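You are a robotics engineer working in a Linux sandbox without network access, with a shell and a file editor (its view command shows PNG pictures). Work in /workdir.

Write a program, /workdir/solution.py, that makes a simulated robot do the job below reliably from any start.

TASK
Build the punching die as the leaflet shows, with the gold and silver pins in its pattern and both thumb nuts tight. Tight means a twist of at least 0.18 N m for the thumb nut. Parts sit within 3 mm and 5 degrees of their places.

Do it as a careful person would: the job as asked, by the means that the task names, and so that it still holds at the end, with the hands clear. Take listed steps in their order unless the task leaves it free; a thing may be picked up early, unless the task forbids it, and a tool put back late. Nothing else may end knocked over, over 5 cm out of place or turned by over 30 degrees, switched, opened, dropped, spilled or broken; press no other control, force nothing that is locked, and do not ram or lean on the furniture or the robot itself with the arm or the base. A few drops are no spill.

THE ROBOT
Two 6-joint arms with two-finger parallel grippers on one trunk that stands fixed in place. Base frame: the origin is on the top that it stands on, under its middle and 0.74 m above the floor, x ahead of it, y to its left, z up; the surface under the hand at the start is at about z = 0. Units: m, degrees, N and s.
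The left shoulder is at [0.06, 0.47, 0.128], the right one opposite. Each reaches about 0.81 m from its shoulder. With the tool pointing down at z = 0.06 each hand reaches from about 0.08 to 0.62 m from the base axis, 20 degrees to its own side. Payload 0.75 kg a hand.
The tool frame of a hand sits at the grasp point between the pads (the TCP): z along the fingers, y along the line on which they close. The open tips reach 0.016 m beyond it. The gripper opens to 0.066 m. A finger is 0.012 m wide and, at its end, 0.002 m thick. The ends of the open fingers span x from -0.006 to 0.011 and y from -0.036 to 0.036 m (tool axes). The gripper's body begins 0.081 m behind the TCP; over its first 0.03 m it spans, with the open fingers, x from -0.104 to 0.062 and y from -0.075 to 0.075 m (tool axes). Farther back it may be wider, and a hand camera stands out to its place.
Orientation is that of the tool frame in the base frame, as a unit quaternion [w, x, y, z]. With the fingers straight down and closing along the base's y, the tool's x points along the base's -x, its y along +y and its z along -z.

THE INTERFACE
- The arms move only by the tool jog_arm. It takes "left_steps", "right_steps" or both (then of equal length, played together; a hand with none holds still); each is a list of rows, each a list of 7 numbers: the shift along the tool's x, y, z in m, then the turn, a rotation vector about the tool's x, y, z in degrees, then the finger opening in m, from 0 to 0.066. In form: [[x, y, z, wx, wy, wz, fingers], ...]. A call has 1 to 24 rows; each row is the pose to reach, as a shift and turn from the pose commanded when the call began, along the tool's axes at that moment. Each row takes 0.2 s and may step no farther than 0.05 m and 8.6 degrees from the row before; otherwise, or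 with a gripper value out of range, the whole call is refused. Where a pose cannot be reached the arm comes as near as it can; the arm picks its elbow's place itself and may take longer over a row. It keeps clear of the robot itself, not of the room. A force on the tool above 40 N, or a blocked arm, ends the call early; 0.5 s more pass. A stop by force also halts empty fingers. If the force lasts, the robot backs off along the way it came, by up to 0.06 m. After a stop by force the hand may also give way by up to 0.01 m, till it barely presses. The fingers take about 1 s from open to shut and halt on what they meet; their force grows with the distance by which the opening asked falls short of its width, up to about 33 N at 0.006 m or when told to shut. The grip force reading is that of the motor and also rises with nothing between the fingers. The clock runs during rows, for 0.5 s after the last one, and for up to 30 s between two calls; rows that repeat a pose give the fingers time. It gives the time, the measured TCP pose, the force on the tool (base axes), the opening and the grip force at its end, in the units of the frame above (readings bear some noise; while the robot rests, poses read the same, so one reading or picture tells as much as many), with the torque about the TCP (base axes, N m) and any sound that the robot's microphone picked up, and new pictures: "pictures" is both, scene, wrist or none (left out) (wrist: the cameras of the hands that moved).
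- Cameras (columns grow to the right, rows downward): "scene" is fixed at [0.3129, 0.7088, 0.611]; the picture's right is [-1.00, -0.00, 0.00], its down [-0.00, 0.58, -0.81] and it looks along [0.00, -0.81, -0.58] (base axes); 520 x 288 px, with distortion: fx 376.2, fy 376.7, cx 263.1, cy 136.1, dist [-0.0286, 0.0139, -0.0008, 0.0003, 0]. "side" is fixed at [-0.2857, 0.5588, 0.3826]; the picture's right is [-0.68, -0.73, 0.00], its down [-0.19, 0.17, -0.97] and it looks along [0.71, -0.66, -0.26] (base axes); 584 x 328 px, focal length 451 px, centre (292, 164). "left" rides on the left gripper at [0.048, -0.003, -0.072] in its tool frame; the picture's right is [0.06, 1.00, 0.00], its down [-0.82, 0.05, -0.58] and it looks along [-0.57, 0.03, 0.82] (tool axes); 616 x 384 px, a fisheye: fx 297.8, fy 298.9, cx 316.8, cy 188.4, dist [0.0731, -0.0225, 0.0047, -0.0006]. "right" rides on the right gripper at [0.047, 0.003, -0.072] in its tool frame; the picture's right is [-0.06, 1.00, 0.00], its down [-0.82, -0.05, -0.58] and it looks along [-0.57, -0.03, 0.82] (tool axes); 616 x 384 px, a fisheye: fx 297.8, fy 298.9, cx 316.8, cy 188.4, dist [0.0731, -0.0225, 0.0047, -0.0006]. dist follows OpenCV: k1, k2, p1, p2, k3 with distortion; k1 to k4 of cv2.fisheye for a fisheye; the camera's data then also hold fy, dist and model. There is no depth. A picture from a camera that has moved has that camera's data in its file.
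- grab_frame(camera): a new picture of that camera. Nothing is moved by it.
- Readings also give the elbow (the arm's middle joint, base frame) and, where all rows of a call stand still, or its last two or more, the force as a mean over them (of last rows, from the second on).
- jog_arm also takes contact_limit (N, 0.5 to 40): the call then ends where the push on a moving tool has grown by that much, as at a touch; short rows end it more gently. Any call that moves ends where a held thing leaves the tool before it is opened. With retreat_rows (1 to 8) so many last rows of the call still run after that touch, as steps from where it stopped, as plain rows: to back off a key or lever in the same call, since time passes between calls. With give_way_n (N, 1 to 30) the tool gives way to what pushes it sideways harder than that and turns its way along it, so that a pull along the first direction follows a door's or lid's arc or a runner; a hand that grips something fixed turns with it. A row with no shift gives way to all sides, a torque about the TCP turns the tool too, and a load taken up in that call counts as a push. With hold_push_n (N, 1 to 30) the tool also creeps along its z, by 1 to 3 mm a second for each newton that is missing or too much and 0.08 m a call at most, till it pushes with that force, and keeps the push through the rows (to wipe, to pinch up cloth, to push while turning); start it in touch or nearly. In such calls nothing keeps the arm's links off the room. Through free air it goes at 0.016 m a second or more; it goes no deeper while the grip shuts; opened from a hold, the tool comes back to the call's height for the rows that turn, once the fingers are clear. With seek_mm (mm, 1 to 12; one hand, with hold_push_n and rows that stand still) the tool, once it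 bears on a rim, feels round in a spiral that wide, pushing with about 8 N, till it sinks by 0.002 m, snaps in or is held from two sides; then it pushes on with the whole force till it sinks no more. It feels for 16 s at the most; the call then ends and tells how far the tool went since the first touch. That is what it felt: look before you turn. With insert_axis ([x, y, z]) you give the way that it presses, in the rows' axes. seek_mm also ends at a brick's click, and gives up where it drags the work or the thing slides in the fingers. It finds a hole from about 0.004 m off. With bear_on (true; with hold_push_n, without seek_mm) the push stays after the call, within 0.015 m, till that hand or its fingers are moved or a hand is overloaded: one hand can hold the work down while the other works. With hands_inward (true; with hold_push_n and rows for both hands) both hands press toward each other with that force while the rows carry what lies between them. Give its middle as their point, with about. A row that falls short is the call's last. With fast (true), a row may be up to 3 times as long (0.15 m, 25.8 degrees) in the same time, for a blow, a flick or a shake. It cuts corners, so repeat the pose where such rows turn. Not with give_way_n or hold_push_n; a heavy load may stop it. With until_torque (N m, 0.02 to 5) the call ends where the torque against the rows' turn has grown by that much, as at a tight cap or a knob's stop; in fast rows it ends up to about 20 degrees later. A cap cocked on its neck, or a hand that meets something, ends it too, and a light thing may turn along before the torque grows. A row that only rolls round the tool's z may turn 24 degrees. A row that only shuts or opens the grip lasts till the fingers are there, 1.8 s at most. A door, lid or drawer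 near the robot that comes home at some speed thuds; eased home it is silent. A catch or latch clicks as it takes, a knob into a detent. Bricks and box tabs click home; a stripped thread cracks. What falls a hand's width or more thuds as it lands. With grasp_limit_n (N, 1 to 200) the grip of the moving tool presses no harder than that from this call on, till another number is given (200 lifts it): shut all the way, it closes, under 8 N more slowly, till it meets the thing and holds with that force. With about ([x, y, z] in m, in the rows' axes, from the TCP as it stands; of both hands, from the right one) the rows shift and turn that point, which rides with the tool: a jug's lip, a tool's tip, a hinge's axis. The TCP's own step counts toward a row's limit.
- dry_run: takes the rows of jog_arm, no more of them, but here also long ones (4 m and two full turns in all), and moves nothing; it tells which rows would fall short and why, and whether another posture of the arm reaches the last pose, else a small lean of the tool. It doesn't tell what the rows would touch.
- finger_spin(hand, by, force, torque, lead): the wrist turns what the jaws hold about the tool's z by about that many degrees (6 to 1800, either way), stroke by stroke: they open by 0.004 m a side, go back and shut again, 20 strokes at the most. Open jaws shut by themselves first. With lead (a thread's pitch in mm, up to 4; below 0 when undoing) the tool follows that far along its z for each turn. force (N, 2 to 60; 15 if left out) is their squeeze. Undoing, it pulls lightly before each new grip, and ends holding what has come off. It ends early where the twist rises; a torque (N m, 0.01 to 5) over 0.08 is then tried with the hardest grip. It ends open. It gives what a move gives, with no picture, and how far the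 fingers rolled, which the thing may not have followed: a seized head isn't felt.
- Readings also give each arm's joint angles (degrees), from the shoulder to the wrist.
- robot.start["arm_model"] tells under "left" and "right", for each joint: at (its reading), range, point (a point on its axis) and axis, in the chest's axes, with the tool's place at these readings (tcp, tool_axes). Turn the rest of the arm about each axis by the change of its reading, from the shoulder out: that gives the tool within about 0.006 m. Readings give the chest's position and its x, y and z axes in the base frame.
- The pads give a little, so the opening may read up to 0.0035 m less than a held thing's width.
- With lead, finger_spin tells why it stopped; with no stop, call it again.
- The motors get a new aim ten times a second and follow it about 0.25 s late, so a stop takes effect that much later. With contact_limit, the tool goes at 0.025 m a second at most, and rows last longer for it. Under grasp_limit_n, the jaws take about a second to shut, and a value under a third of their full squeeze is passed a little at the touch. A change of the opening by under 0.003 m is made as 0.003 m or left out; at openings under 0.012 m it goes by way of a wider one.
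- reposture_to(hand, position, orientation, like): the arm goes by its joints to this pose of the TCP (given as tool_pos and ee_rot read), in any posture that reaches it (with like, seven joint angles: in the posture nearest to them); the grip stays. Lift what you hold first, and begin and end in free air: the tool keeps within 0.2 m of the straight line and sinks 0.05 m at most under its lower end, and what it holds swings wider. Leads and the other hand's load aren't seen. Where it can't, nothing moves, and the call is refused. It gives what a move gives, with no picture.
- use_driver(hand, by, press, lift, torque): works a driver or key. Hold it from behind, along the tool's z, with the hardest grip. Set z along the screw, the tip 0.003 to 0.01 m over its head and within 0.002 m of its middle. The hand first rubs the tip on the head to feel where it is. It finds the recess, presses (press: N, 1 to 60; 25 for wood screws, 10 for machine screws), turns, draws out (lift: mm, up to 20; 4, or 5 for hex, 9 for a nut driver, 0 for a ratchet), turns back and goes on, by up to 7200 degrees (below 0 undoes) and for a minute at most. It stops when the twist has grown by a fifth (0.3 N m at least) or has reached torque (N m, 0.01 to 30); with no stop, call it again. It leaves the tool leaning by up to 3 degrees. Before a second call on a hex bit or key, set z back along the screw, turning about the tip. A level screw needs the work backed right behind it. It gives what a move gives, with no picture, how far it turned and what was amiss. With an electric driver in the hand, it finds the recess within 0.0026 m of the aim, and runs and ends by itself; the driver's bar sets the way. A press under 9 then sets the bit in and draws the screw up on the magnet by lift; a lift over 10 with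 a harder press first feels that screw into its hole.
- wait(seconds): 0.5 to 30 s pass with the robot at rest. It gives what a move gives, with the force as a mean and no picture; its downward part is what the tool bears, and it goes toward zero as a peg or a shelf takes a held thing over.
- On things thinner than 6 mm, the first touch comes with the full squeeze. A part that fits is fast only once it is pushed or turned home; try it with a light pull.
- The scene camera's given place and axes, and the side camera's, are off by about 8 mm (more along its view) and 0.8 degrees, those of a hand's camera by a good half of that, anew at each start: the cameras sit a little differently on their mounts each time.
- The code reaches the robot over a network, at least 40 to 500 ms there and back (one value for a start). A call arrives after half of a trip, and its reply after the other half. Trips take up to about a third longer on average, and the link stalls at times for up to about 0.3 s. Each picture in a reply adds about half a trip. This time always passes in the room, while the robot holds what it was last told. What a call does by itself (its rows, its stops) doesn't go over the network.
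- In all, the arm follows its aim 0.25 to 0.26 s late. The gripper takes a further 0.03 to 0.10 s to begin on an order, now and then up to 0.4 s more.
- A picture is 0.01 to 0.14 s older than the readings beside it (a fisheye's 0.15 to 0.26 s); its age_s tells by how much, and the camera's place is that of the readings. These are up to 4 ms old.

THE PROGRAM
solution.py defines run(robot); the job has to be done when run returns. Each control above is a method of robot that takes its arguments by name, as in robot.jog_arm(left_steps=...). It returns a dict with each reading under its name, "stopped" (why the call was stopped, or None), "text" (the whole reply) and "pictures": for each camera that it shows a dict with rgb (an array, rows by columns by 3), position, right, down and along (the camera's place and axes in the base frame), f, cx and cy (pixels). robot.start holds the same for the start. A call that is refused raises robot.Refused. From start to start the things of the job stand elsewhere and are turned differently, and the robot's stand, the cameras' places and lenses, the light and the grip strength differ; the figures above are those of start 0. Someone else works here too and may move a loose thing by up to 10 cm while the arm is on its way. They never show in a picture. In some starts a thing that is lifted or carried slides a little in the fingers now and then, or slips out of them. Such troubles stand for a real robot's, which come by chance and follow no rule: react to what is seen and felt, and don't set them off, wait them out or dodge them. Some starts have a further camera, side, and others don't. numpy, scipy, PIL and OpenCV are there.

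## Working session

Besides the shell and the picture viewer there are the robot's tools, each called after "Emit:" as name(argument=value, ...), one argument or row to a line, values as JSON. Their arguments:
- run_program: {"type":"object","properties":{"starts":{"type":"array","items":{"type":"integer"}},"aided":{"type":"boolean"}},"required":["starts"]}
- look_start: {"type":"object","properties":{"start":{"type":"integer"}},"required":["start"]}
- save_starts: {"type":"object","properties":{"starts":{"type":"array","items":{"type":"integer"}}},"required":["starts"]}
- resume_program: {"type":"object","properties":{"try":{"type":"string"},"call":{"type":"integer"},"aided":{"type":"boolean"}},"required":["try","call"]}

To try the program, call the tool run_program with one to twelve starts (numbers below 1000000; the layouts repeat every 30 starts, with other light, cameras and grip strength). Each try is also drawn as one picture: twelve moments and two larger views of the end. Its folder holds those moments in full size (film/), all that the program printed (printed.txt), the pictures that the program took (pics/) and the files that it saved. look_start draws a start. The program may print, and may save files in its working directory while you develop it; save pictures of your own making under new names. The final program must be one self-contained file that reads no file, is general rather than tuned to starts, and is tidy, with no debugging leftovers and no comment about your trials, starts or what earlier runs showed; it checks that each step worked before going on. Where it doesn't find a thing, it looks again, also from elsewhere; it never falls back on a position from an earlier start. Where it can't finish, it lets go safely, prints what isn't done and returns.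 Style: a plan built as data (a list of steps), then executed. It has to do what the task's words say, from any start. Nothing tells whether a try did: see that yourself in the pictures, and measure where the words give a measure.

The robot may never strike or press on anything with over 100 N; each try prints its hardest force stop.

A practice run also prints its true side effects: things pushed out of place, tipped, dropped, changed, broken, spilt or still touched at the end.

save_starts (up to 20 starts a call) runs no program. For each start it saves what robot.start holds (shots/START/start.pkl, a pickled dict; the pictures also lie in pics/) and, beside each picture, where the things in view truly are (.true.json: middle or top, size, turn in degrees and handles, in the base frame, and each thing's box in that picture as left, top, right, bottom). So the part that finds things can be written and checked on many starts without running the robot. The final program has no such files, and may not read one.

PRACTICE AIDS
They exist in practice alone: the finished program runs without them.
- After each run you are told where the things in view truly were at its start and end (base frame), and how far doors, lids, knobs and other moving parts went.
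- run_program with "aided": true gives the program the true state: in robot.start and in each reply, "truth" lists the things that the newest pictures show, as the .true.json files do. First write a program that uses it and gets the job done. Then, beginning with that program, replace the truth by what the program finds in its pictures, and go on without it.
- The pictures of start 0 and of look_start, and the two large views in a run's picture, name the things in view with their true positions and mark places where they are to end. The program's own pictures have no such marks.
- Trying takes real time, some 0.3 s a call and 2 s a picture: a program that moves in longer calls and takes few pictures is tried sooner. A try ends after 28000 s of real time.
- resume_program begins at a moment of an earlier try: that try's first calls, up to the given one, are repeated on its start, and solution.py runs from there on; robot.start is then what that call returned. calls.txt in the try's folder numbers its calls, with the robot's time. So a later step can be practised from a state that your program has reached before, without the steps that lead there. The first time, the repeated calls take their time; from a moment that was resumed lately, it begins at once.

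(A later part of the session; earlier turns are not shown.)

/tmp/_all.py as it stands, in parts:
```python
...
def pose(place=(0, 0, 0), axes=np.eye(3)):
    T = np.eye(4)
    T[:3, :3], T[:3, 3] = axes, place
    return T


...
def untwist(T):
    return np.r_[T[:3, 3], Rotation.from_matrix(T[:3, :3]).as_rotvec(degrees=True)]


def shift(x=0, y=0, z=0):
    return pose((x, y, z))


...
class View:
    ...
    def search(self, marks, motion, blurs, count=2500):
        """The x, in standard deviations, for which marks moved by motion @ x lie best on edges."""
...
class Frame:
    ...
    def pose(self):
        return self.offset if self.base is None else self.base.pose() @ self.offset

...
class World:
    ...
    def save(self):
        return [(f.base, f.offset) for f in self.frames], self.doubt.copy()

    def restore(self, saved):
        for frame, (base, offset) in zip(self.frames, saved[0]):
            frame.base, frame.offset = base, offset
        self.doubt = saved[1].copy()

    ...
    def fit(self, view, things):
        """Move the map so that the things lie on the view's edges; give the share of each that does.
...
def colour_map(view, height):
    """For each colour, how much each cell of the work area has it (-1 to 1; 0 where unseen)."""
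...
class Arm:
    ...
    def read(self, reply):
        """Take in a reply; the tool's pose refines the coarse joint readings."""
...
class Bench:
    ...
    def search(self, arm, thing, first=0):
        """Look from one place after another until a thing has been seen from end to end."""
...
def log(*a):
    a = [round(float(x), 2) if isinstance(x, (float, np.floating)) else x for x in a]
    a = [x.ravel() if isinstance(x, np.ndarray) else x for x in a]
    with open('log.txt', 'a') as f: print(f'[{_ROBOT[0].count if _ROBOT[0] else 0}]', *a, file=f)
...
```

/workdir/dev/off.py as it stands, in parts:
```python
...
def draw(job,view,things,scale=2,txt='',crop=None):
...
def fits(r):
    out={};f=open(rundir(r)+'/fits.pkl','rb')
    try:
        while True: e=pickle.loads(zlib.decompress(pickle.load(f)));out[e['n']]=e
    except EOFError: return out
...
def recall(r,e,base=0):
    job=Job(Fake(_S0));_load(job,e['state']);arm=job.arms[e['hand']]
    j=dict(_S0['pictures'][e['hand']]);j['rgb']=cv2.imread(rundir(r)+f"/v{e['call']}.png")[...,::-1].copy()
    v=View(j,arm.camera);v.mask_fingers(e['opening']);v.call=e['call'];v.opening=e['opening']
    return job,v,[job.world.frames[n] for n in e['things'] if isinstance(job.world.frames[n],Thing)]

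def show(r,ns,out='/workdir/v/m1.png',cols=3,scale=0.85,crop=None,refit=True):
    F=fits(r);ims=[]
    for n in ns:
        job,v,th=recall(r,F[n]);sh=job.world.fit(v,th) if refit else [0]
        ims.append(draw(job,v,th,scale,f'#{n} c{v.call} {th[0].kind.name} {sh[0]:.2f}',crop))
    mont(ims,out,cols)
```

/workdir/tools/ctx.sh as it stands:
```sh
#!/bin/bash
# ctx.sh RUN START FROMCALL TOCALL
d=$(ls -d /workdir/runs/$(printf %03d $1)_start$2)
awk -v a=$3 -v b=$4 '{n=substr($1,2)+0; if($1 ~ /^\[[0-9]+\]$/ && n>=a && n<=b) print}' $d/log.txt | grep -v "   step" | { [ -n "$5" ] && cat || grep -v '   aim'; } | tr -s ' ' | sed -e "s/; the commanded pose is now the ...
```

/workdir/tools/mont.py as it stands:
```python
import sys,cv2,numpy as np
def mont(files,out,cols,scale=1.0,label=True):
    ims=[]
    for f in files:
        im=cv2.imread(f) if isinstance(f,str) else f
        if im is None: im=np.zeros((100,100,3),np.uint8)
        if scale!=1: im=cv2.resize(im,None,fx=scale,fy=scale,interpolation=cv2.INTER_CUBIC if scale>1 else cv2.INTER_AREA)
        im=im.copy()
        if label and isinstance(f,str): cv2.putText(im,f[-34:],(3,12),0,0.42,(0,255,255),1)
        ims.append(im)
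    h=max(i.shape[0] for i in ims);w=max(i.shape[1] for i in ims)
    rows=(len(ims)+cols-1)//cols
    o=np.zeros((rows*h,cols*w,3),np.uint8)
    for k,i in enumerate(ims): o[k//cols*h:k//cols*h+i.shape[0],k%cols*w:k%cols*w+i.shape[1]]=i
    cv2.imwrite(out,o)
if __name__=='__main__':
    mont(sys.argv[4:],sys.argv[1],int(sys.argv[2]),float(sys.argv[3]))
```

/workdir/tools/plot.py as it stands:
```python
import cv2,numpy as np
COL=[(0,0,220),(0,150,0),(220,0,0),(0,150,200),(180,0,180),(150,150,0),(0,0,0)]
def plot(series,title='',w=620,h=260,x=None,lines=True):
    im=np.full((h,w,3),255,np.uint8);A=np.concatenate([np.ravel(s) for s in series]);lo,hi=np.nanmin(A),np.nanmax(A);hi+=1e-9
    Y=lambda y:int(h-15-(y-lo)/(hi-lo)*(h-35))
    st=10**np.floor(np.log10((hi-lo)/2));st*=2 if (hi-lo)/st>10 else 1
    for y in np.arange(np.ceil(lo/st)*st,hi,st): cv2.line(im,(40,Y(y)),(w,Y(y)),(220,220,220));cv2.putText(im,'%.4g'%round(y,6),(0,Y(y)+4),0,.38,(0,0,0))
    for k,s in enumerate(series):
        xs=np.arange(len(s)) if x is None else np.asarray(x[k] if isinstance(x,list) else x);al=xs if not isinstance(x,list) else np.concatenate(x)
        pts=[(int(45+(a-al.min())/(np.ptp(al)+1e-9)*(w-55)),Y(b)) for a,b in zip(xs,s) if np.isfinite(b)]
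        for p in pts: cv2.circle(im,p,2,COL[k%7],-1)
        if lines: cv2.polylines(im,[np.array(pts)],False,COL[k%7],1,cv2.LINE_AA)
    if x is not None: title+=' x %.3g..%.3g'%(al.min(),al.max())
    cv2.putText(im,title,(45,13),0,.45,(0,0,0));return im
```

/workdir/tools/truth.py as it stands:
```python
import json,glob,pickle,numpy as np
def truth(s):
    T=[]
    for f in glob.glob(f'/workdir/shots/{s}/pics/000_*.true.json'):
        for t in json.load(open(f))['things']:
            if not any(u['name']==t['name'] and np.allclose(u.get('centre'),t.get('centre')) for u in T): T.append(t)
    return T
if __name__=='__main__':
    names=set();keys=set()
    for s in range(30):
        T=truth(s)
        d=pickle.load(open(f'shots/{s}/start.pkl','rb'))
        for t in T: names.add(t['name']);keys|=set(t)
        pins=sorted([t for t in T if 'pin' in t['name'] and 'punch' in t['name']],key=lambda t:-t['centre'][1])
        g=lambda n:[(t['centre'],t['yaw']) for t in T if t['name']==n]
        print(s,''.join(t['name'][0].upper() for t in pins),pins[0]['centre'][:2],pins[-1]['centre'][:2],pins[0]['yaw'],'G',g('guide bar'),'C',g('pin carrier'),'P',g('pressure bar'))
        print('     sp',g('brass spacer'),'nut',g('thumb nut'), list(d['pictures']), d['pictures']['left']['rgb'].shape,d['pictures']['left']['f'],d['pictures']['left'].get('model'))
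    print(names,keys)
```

View /workdir/v/m1.png

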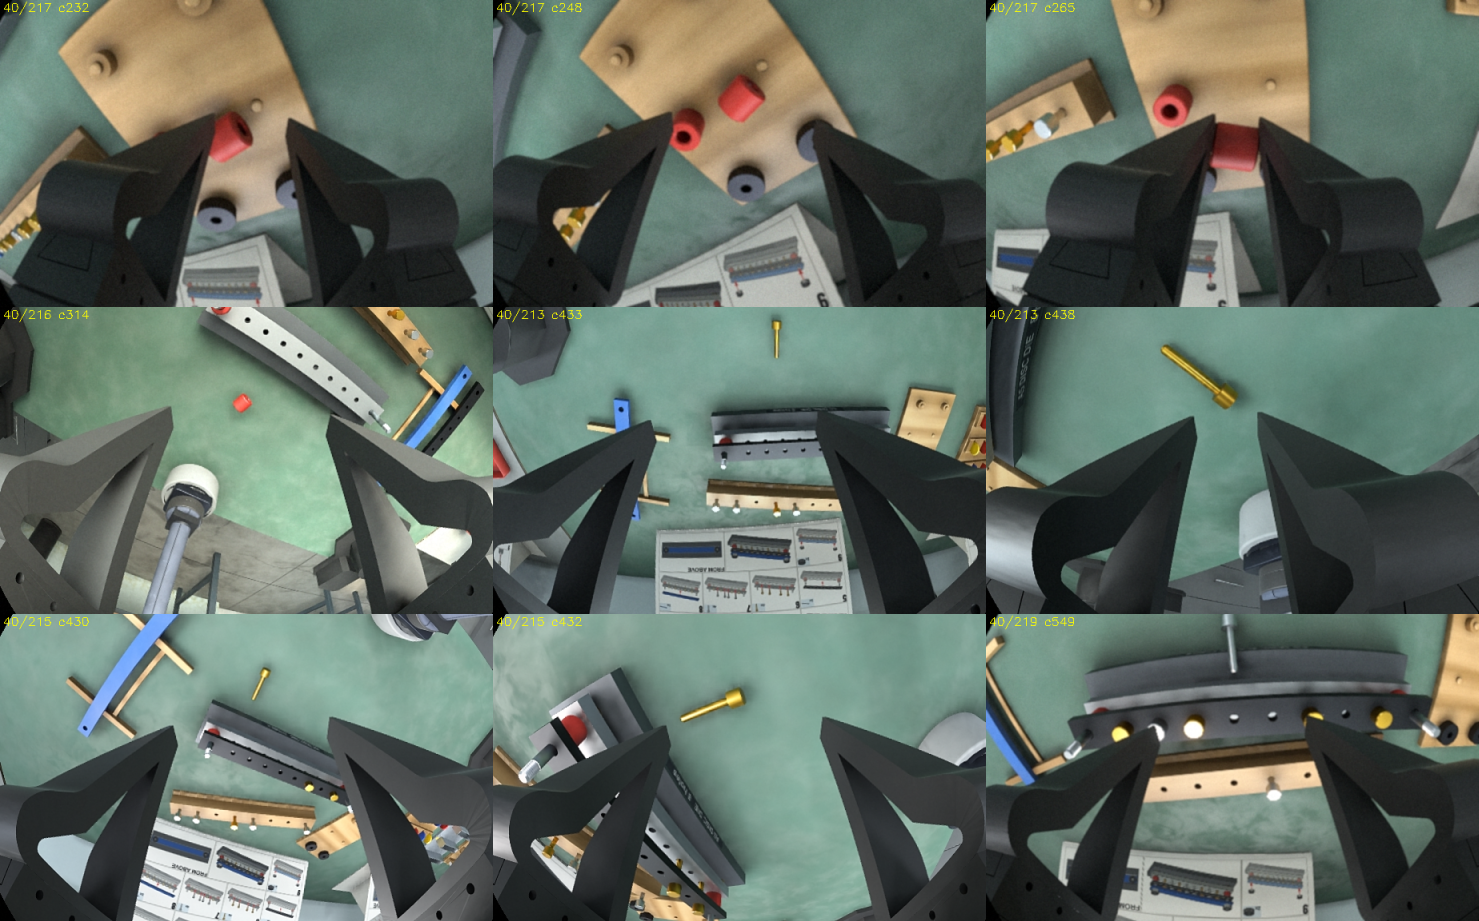

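```bash
cd /workdir && W=170 tools/ctx.sh 40 214 144 405 | grep -v " dip \|choose\|fit#\|watched" | head -60; python3 - <<'EOF'
import glob,re,collections,numpy as np
D=collections.defaultdict(list);H=collections.defaultdict(list)
for f in glob.glob('/workdir/runs/03[56]_start*/log.txt'):
    k=None;prev=''
    for l in open(f):
        m=re.search(r'STEP \d+ mount (.*?) (left|right)',l)
        if m:k=m.group(1)
        m=re.search(r'mounted (\S+)',l)
        if m:D[k].append(float(m.group(1)))
        if '  held' in l:
            m=re.search(r'fit#\d+ [^:]+:(\d\.\d+)',prev)
            if m:H[k].append(float(m.group(1)))
        prev=l
for n,X in(('mounted',D),('held',H)):
    for k,v in X.items(): print(n,k,len(v),np.round(np.percentile(v,[0,2,10,50]),2))
EOF
```

```text
[144] DROP guide bar rise 87.69 [ 352.95 -231.82 106.84]
[144] TROUBLE practice drop of the guide bar
[152] found again guide bar [ 377.47 -234.84 11.19 0.16 -2.29 176.08]
[152] pick guide bar
[163] closed in [-0.28 -0.21 -0.55 -0.75 0.31 0.17]
[164] grip 29.7
[166] held [ 0.32 -0.03 2.5 ] [ 0.13 -0.17 0.4 0.13 0.19 -0.35] w 29.7
[166] thread guide bar
[169] held [ 0.37 -0.09 2.4 ] [ 0.06 -0.05 -0.63 0.05 -0.08 0.44] w 29.7
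[172] held [ 0.39 -0.12 2.38] [ 0.01 -0.01 -2.13 0.03 -0.04 2.09] w 29.7
[185] held [ 0.66 -0.21 2.57] [ 0.54 0.11 -9.74 1.6 -0.23 10.06] w 29.7
[185] dipped 0 [ 0.69 -0.08 2.49 1.94 -0.25 -22.19]
[188] held [ 0.71 -0.2 2.53] [ 0.04 -0.05 -0.1 0.05 0.05 0.02] w 29.7
[204] held [ 0.98 -0.2 2.57] [-0.91 0.42 -7.47 0.99 -0.38 7.6 ] w 29.7
[204] dipped 1 [ -0.21 -0.04 2.35 0.43 0.49 -15.31]
[207] held [ 0.98 -0.18 2.59] [-0.04 0.03 -0.2 0.04 0. 0.25] w 29.7
[213] held [ 1.32 -0.17 2.57] [-1.24 0.15 -8.63 2.14 -0.11 8.55] w 29.7
[213] dipped 2 [ -2.18 -0.16 2.56 -1.27 -0.49 -18.52]
[216] held [ 1.3 -0.15 2.6 ] [-0.02 0.02 0.01 -0.01 0.01 0.05] w 29.7
[224] held [ 1.52 -0.14 2.68] [-1.6 0.01 -7.79 2.61 0.03 7.8 ] w 29.7
[224] dipped 3 [ 1.49 0.14 2.58 2.19 0.32 -15.77]
[227] held [ 1.57 -0.14 2.63] [ 0.01 -0.02 -0.17 0.08 0.01 0.06] w 29.7
[233] held [ 1.79 -0.14 2.61] [-1.9 -0.06 -5.8 2. 0.08 5.87] w 29.7
[233] dipped 4 [ 0.39 1.41 2.52 0.9 1.09 -13.18]
[236] held [ 1.79 -0.16 2.62] [ 0.01 0.02 0.06 -0.02 -0.06 -0.03] w 29.7
[247] held [ 2.11 -0.15 2.59] [-2.71 0.14 -8.2 3.81 -0.11 7.97] w 29.7
[247] dipped 5 [ 0.13 -1.6 2.44 1. -2.35 -18.11]
[250] held [ 2.12 -0.15 2.59] [-0.05 0.04 -0.14 0.07 -0.05 0.14] w 29.7
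[260] held [ 2.33 -0.13 2.5 ] [-2.94 0.45 -7.5 4.11 -0.4 6.97] w 29.7
[260] dipped 6 [ -2.32 1.06 2.13 -1.48 1.07 -18.07]
[263] held [ 2.36 -0.13 2.49] [-0.03 0.04 -0.12 0.08 -0.03 0.1 ] w 29.7
[270] held [ 2.43 -0.09 2.37] [-2.68 0.43 -5.18 2.96 -0.33 4.88] w 29.6
[270] dipped 7 [ 2.29 -0.23 2.44 2.71 0.34 -11.82]
[270] TROUBLE the guide bar does not go in
[274] thread guide bar
[277] held [ 2.47 -0.1 2.34] [ 0. 0.03 -0.08 0.06 -0.03 0.02] w 29.6
[280] held [ 2.51 -0.09 2.3 ] [-0.29 0.07 -0.58 0.36 -0.05 0.51] w 29.6
[284] held [ 2.59 -0.08 2.24] [-2.99 -0.01 -6.56 4.73 0.07 5.5 ] w 29.6
[284] dipped 0 [ 0.19 0.48 2.27 0.8 -0.87 -14.86]
[287] held [ 2.6 -0.08 2.23] [-0.02 0.02 -0.06 0.05 -0.03 0.04] w 29.6
[306] held [ 2.74 -0.08 2.07] [-3.27 0.08 -5.02 3.68 -0.07 4.63] w 29.6
[306] dipped 1 [ -0.71 -0.28 2.83 -0.28 -0.16 -11.65]
[309] held [ 2.74 -0.08 2.06] [-0.01 -0.03 -0.03 0.02 0.02 0.01] w 29.6
[329] held [ 2.61 -0.06 2.24] [-4.69 0.11 -5.84 4.79 -0.04 5.91] w 29.7
[329] dipped 2 [ -0.85 0.71 3.18 0. 0.37 -17.16]
[332] held [ 2.62 -0.06 2.24] [-0.02 -0.03 -0.02 0.02 0.03 0.02] w 29.7
[339] held [ 2.87 -0.07 1.67] [-4.74 -0.53 -5.83 5.03 0.54 4.9 ] w 29.7
[339] dipped 3 [ 1.3 0.37 3.09 1.92 -0.19 -14.31]
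[342] held [ 2.87 -0.05 1.68] [-0.02 -0.03 -0.02 0.02 0.08 0.03] w 29.7
[355] held [ 2.9 -0.06 1.46] [-5.55 -0.36 -5.82 5.83 0.31 5.2 ] w 29.7
[355] dipped 4 [ 0.07 2.26 2.87 0.77 0.13 -15.54]
[358] held [-13.94 -0.13 19.26] [-16.33 -0.12 18.27 -17.37 -0.02 17.32] w 29.7
[368] TROUBLE the guide bar has slipped
[372] thread guide bar
[375] TROUBLE the die is not where it was
[383] found again die [303.58 -24.1 0. 0. 0. 90.31]
[383] thread guide bar
[387] TROUBLE the die is not where it was
[395] found again die [303.67 -23.79 0. 0. 0. 90.3 ]
[395] thread guide bar
mounted spacer 46 [0.66 0.67 0.7  0.78]
mounted guide bar 21 [0.93 0.94 0.96 0.98]
mounted buffer 42 [0.53 0.55 0.59 0.68]
mounted pin carrier 21 [0.82 0.83 0.86 0.9 ]
mounted gold pin 84 [0.59 0.6  0.64 0.74]
mounted silver pin 84 [0.6  0.6  0.64 0.72]
mounted pressure bar 21 [0.54 0.55 0.57 0.96]
mounted thumb nut 42 [0.53 0.6  0.84 0.9 ]
held spacer 184 [0.51 0.66 0.73 0.82]
held guide bar 276 [0.85 0.86 0.88 0.94]
held buffer 170 [0.74 0.75 0.8  0.85]
held pin carrier 126 [0.77 0.79 0.82 0.88]
held gold pin 174 [0.62 0.65 0.71 0.81]
held silver pin 168 [0.54 0.62 0.72 0.81]
held pressure bar 107 [0.55 0.58 0.82 0.95]
held thumb nut 171 [0.66 0.71 0.77 0.85]
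```

```bash
cd /workdir && W=210 tools/ctx.sh 40 214 152 204 | grep "fit#\|watched\|dipped\| dip "; cat > /tmp/a.py <<'EOF'
exec(open('/workdir/dev/off.py').read())
F=fits('40/214');ns=[n for n in F if 166<=F[n]['call']<=189]
print([(n,F[n]['call']) for n in ns])
show('40/214',ns[:9],cols=3,scale=0.95)
EOF
python3 /tmp/a.py
```

```text
[152] fit#63 guide :0.83 prior 2.9 n 310
[154] fit#64 guide :0.66 prior 0.6 n 202
[156] fit#65 guide :0.65 prior 1.0 n 197
[160] dip 18.51 told 16.51 left 1.71
[161] dip 18.51 told 18.22 left 1.3
[162] dip 18.51 told 19.52 left 0.42
[163] fit#66 guide :0.49 prior 0.7 n 206
[166] fit#67 guide :0.74 prior 0.2 n 205
[169] fit#68 die:0.94 prior 0.5 n 96
[169] fit#69 guide :0.85 prior 0.4 n 205
[172] fit#70 guide :0.81 prior 0.7 n 207
[173] fit#71 die:0.81 spacer:0.85 guide :0.51 prior 1.3 n 488
[173] watched [-122.84 -0.65 94.93 120.94 -1.09 91.35] [ 1. -0.05 -0.45 1.01 -0.03 -0.17] [-0.41 -0.15 2.41] die [304.29 -22.91 0. 0. 0. 90.28]
[183] dip 10.83 told 8.83 left 3.46
[184] dip 10.83 told 11.83 left -2.33
[185] fit#72 guide :0.85 prior 3.4 n 202
[185] dipped 0 [ 0.69 -0.08 2.49 1.94 -0.25 -22.19]
[188] fit#73 guide :0.79 prior 0.3 n 208
[189] fit#74 die:0.72 spacer:0.83 guide :0.52 prior 1.5 n 466
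[189] watched [-121.29 -0.74 100.92 121.4 -0.42 77.76] [-0.19 -0.22 0.14 -0.17 -0.09 0.37] [ 0.93 -0.22 2.51] die [304.07 -23.21 0. 0. 0. 90.19]
[202] dip 9.63 told 7.63 left 4.12
[203] dip 9.63 told 10.63 left 1.09
[204] fit#75 guide :0.85 prior 2.6 n 203
[204] dipped 1 [ -0.21 -0.04 2.35 0.43 0.49 -15.31]
[(67, 166), (68, 169), (69, 169), (70, 172), (71, 173), (72, 185), (73, 188), (74, 189)]
```

View /workdir/v/m1.png

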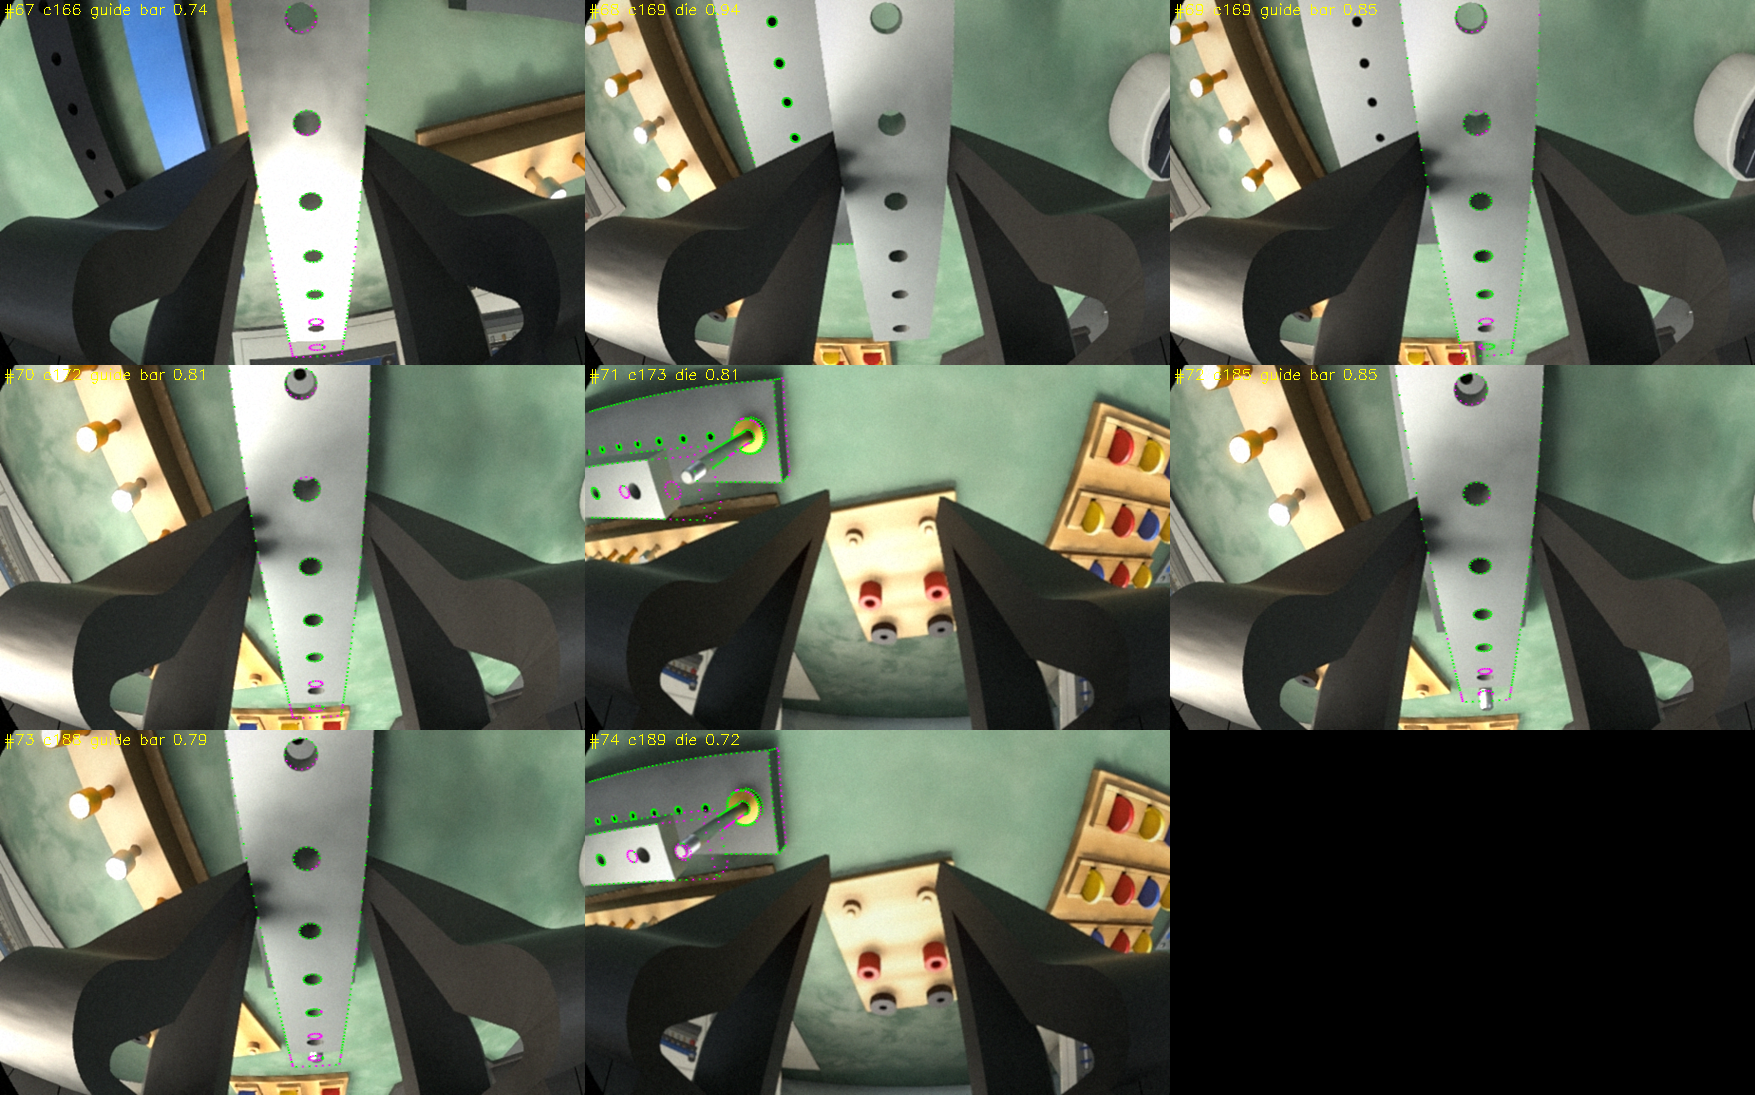

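```bash
cd /workdir && cat > /tmp/a.py <<'EOF'
exec(open('/workdir/dev/off.py').read())
F=fits('40/214');ims=[]
job,v,th=recall('40/214',F[63]);bar=th[0];T=bar.pose();print(untwist(T));sv=job.world.save()
for dx in (0,25.4,-25.4):
    job.world.restore(sv);bar.offset=T@shift(dx);sh=job.world.fit(v,th);print(dx,sh,untwist(bar.pose()))
    ims.append(draw(job,v,th,1.5,f'{dx} {sh[0]:.2f}'))
job.world.restore(sv)
c=colour_map(v,20)['light'];ims.append(cv2.resize(cv2.cvtColor(((c+1)*127).astype(np.uint8),cv2.COLOR_GRAY2BGR),(924,576)))
mont(ims,'/workdir/v/m1.png',2)
EOF
python3 /tmp/a.py
```

```text
[ 370. -232.    6.    0.    0.  177.]
0 [0.83] [ 377.47 -234.84   11.19    0.16   -2.29  176.08]
25.4 [0.99] [ 352.23 -233.16   11.34   -0.33   -2.01  176.01]
-25.4 [0.75] [ 402.63 -236.92   12.25    0.42   -1.42  176.14]
```

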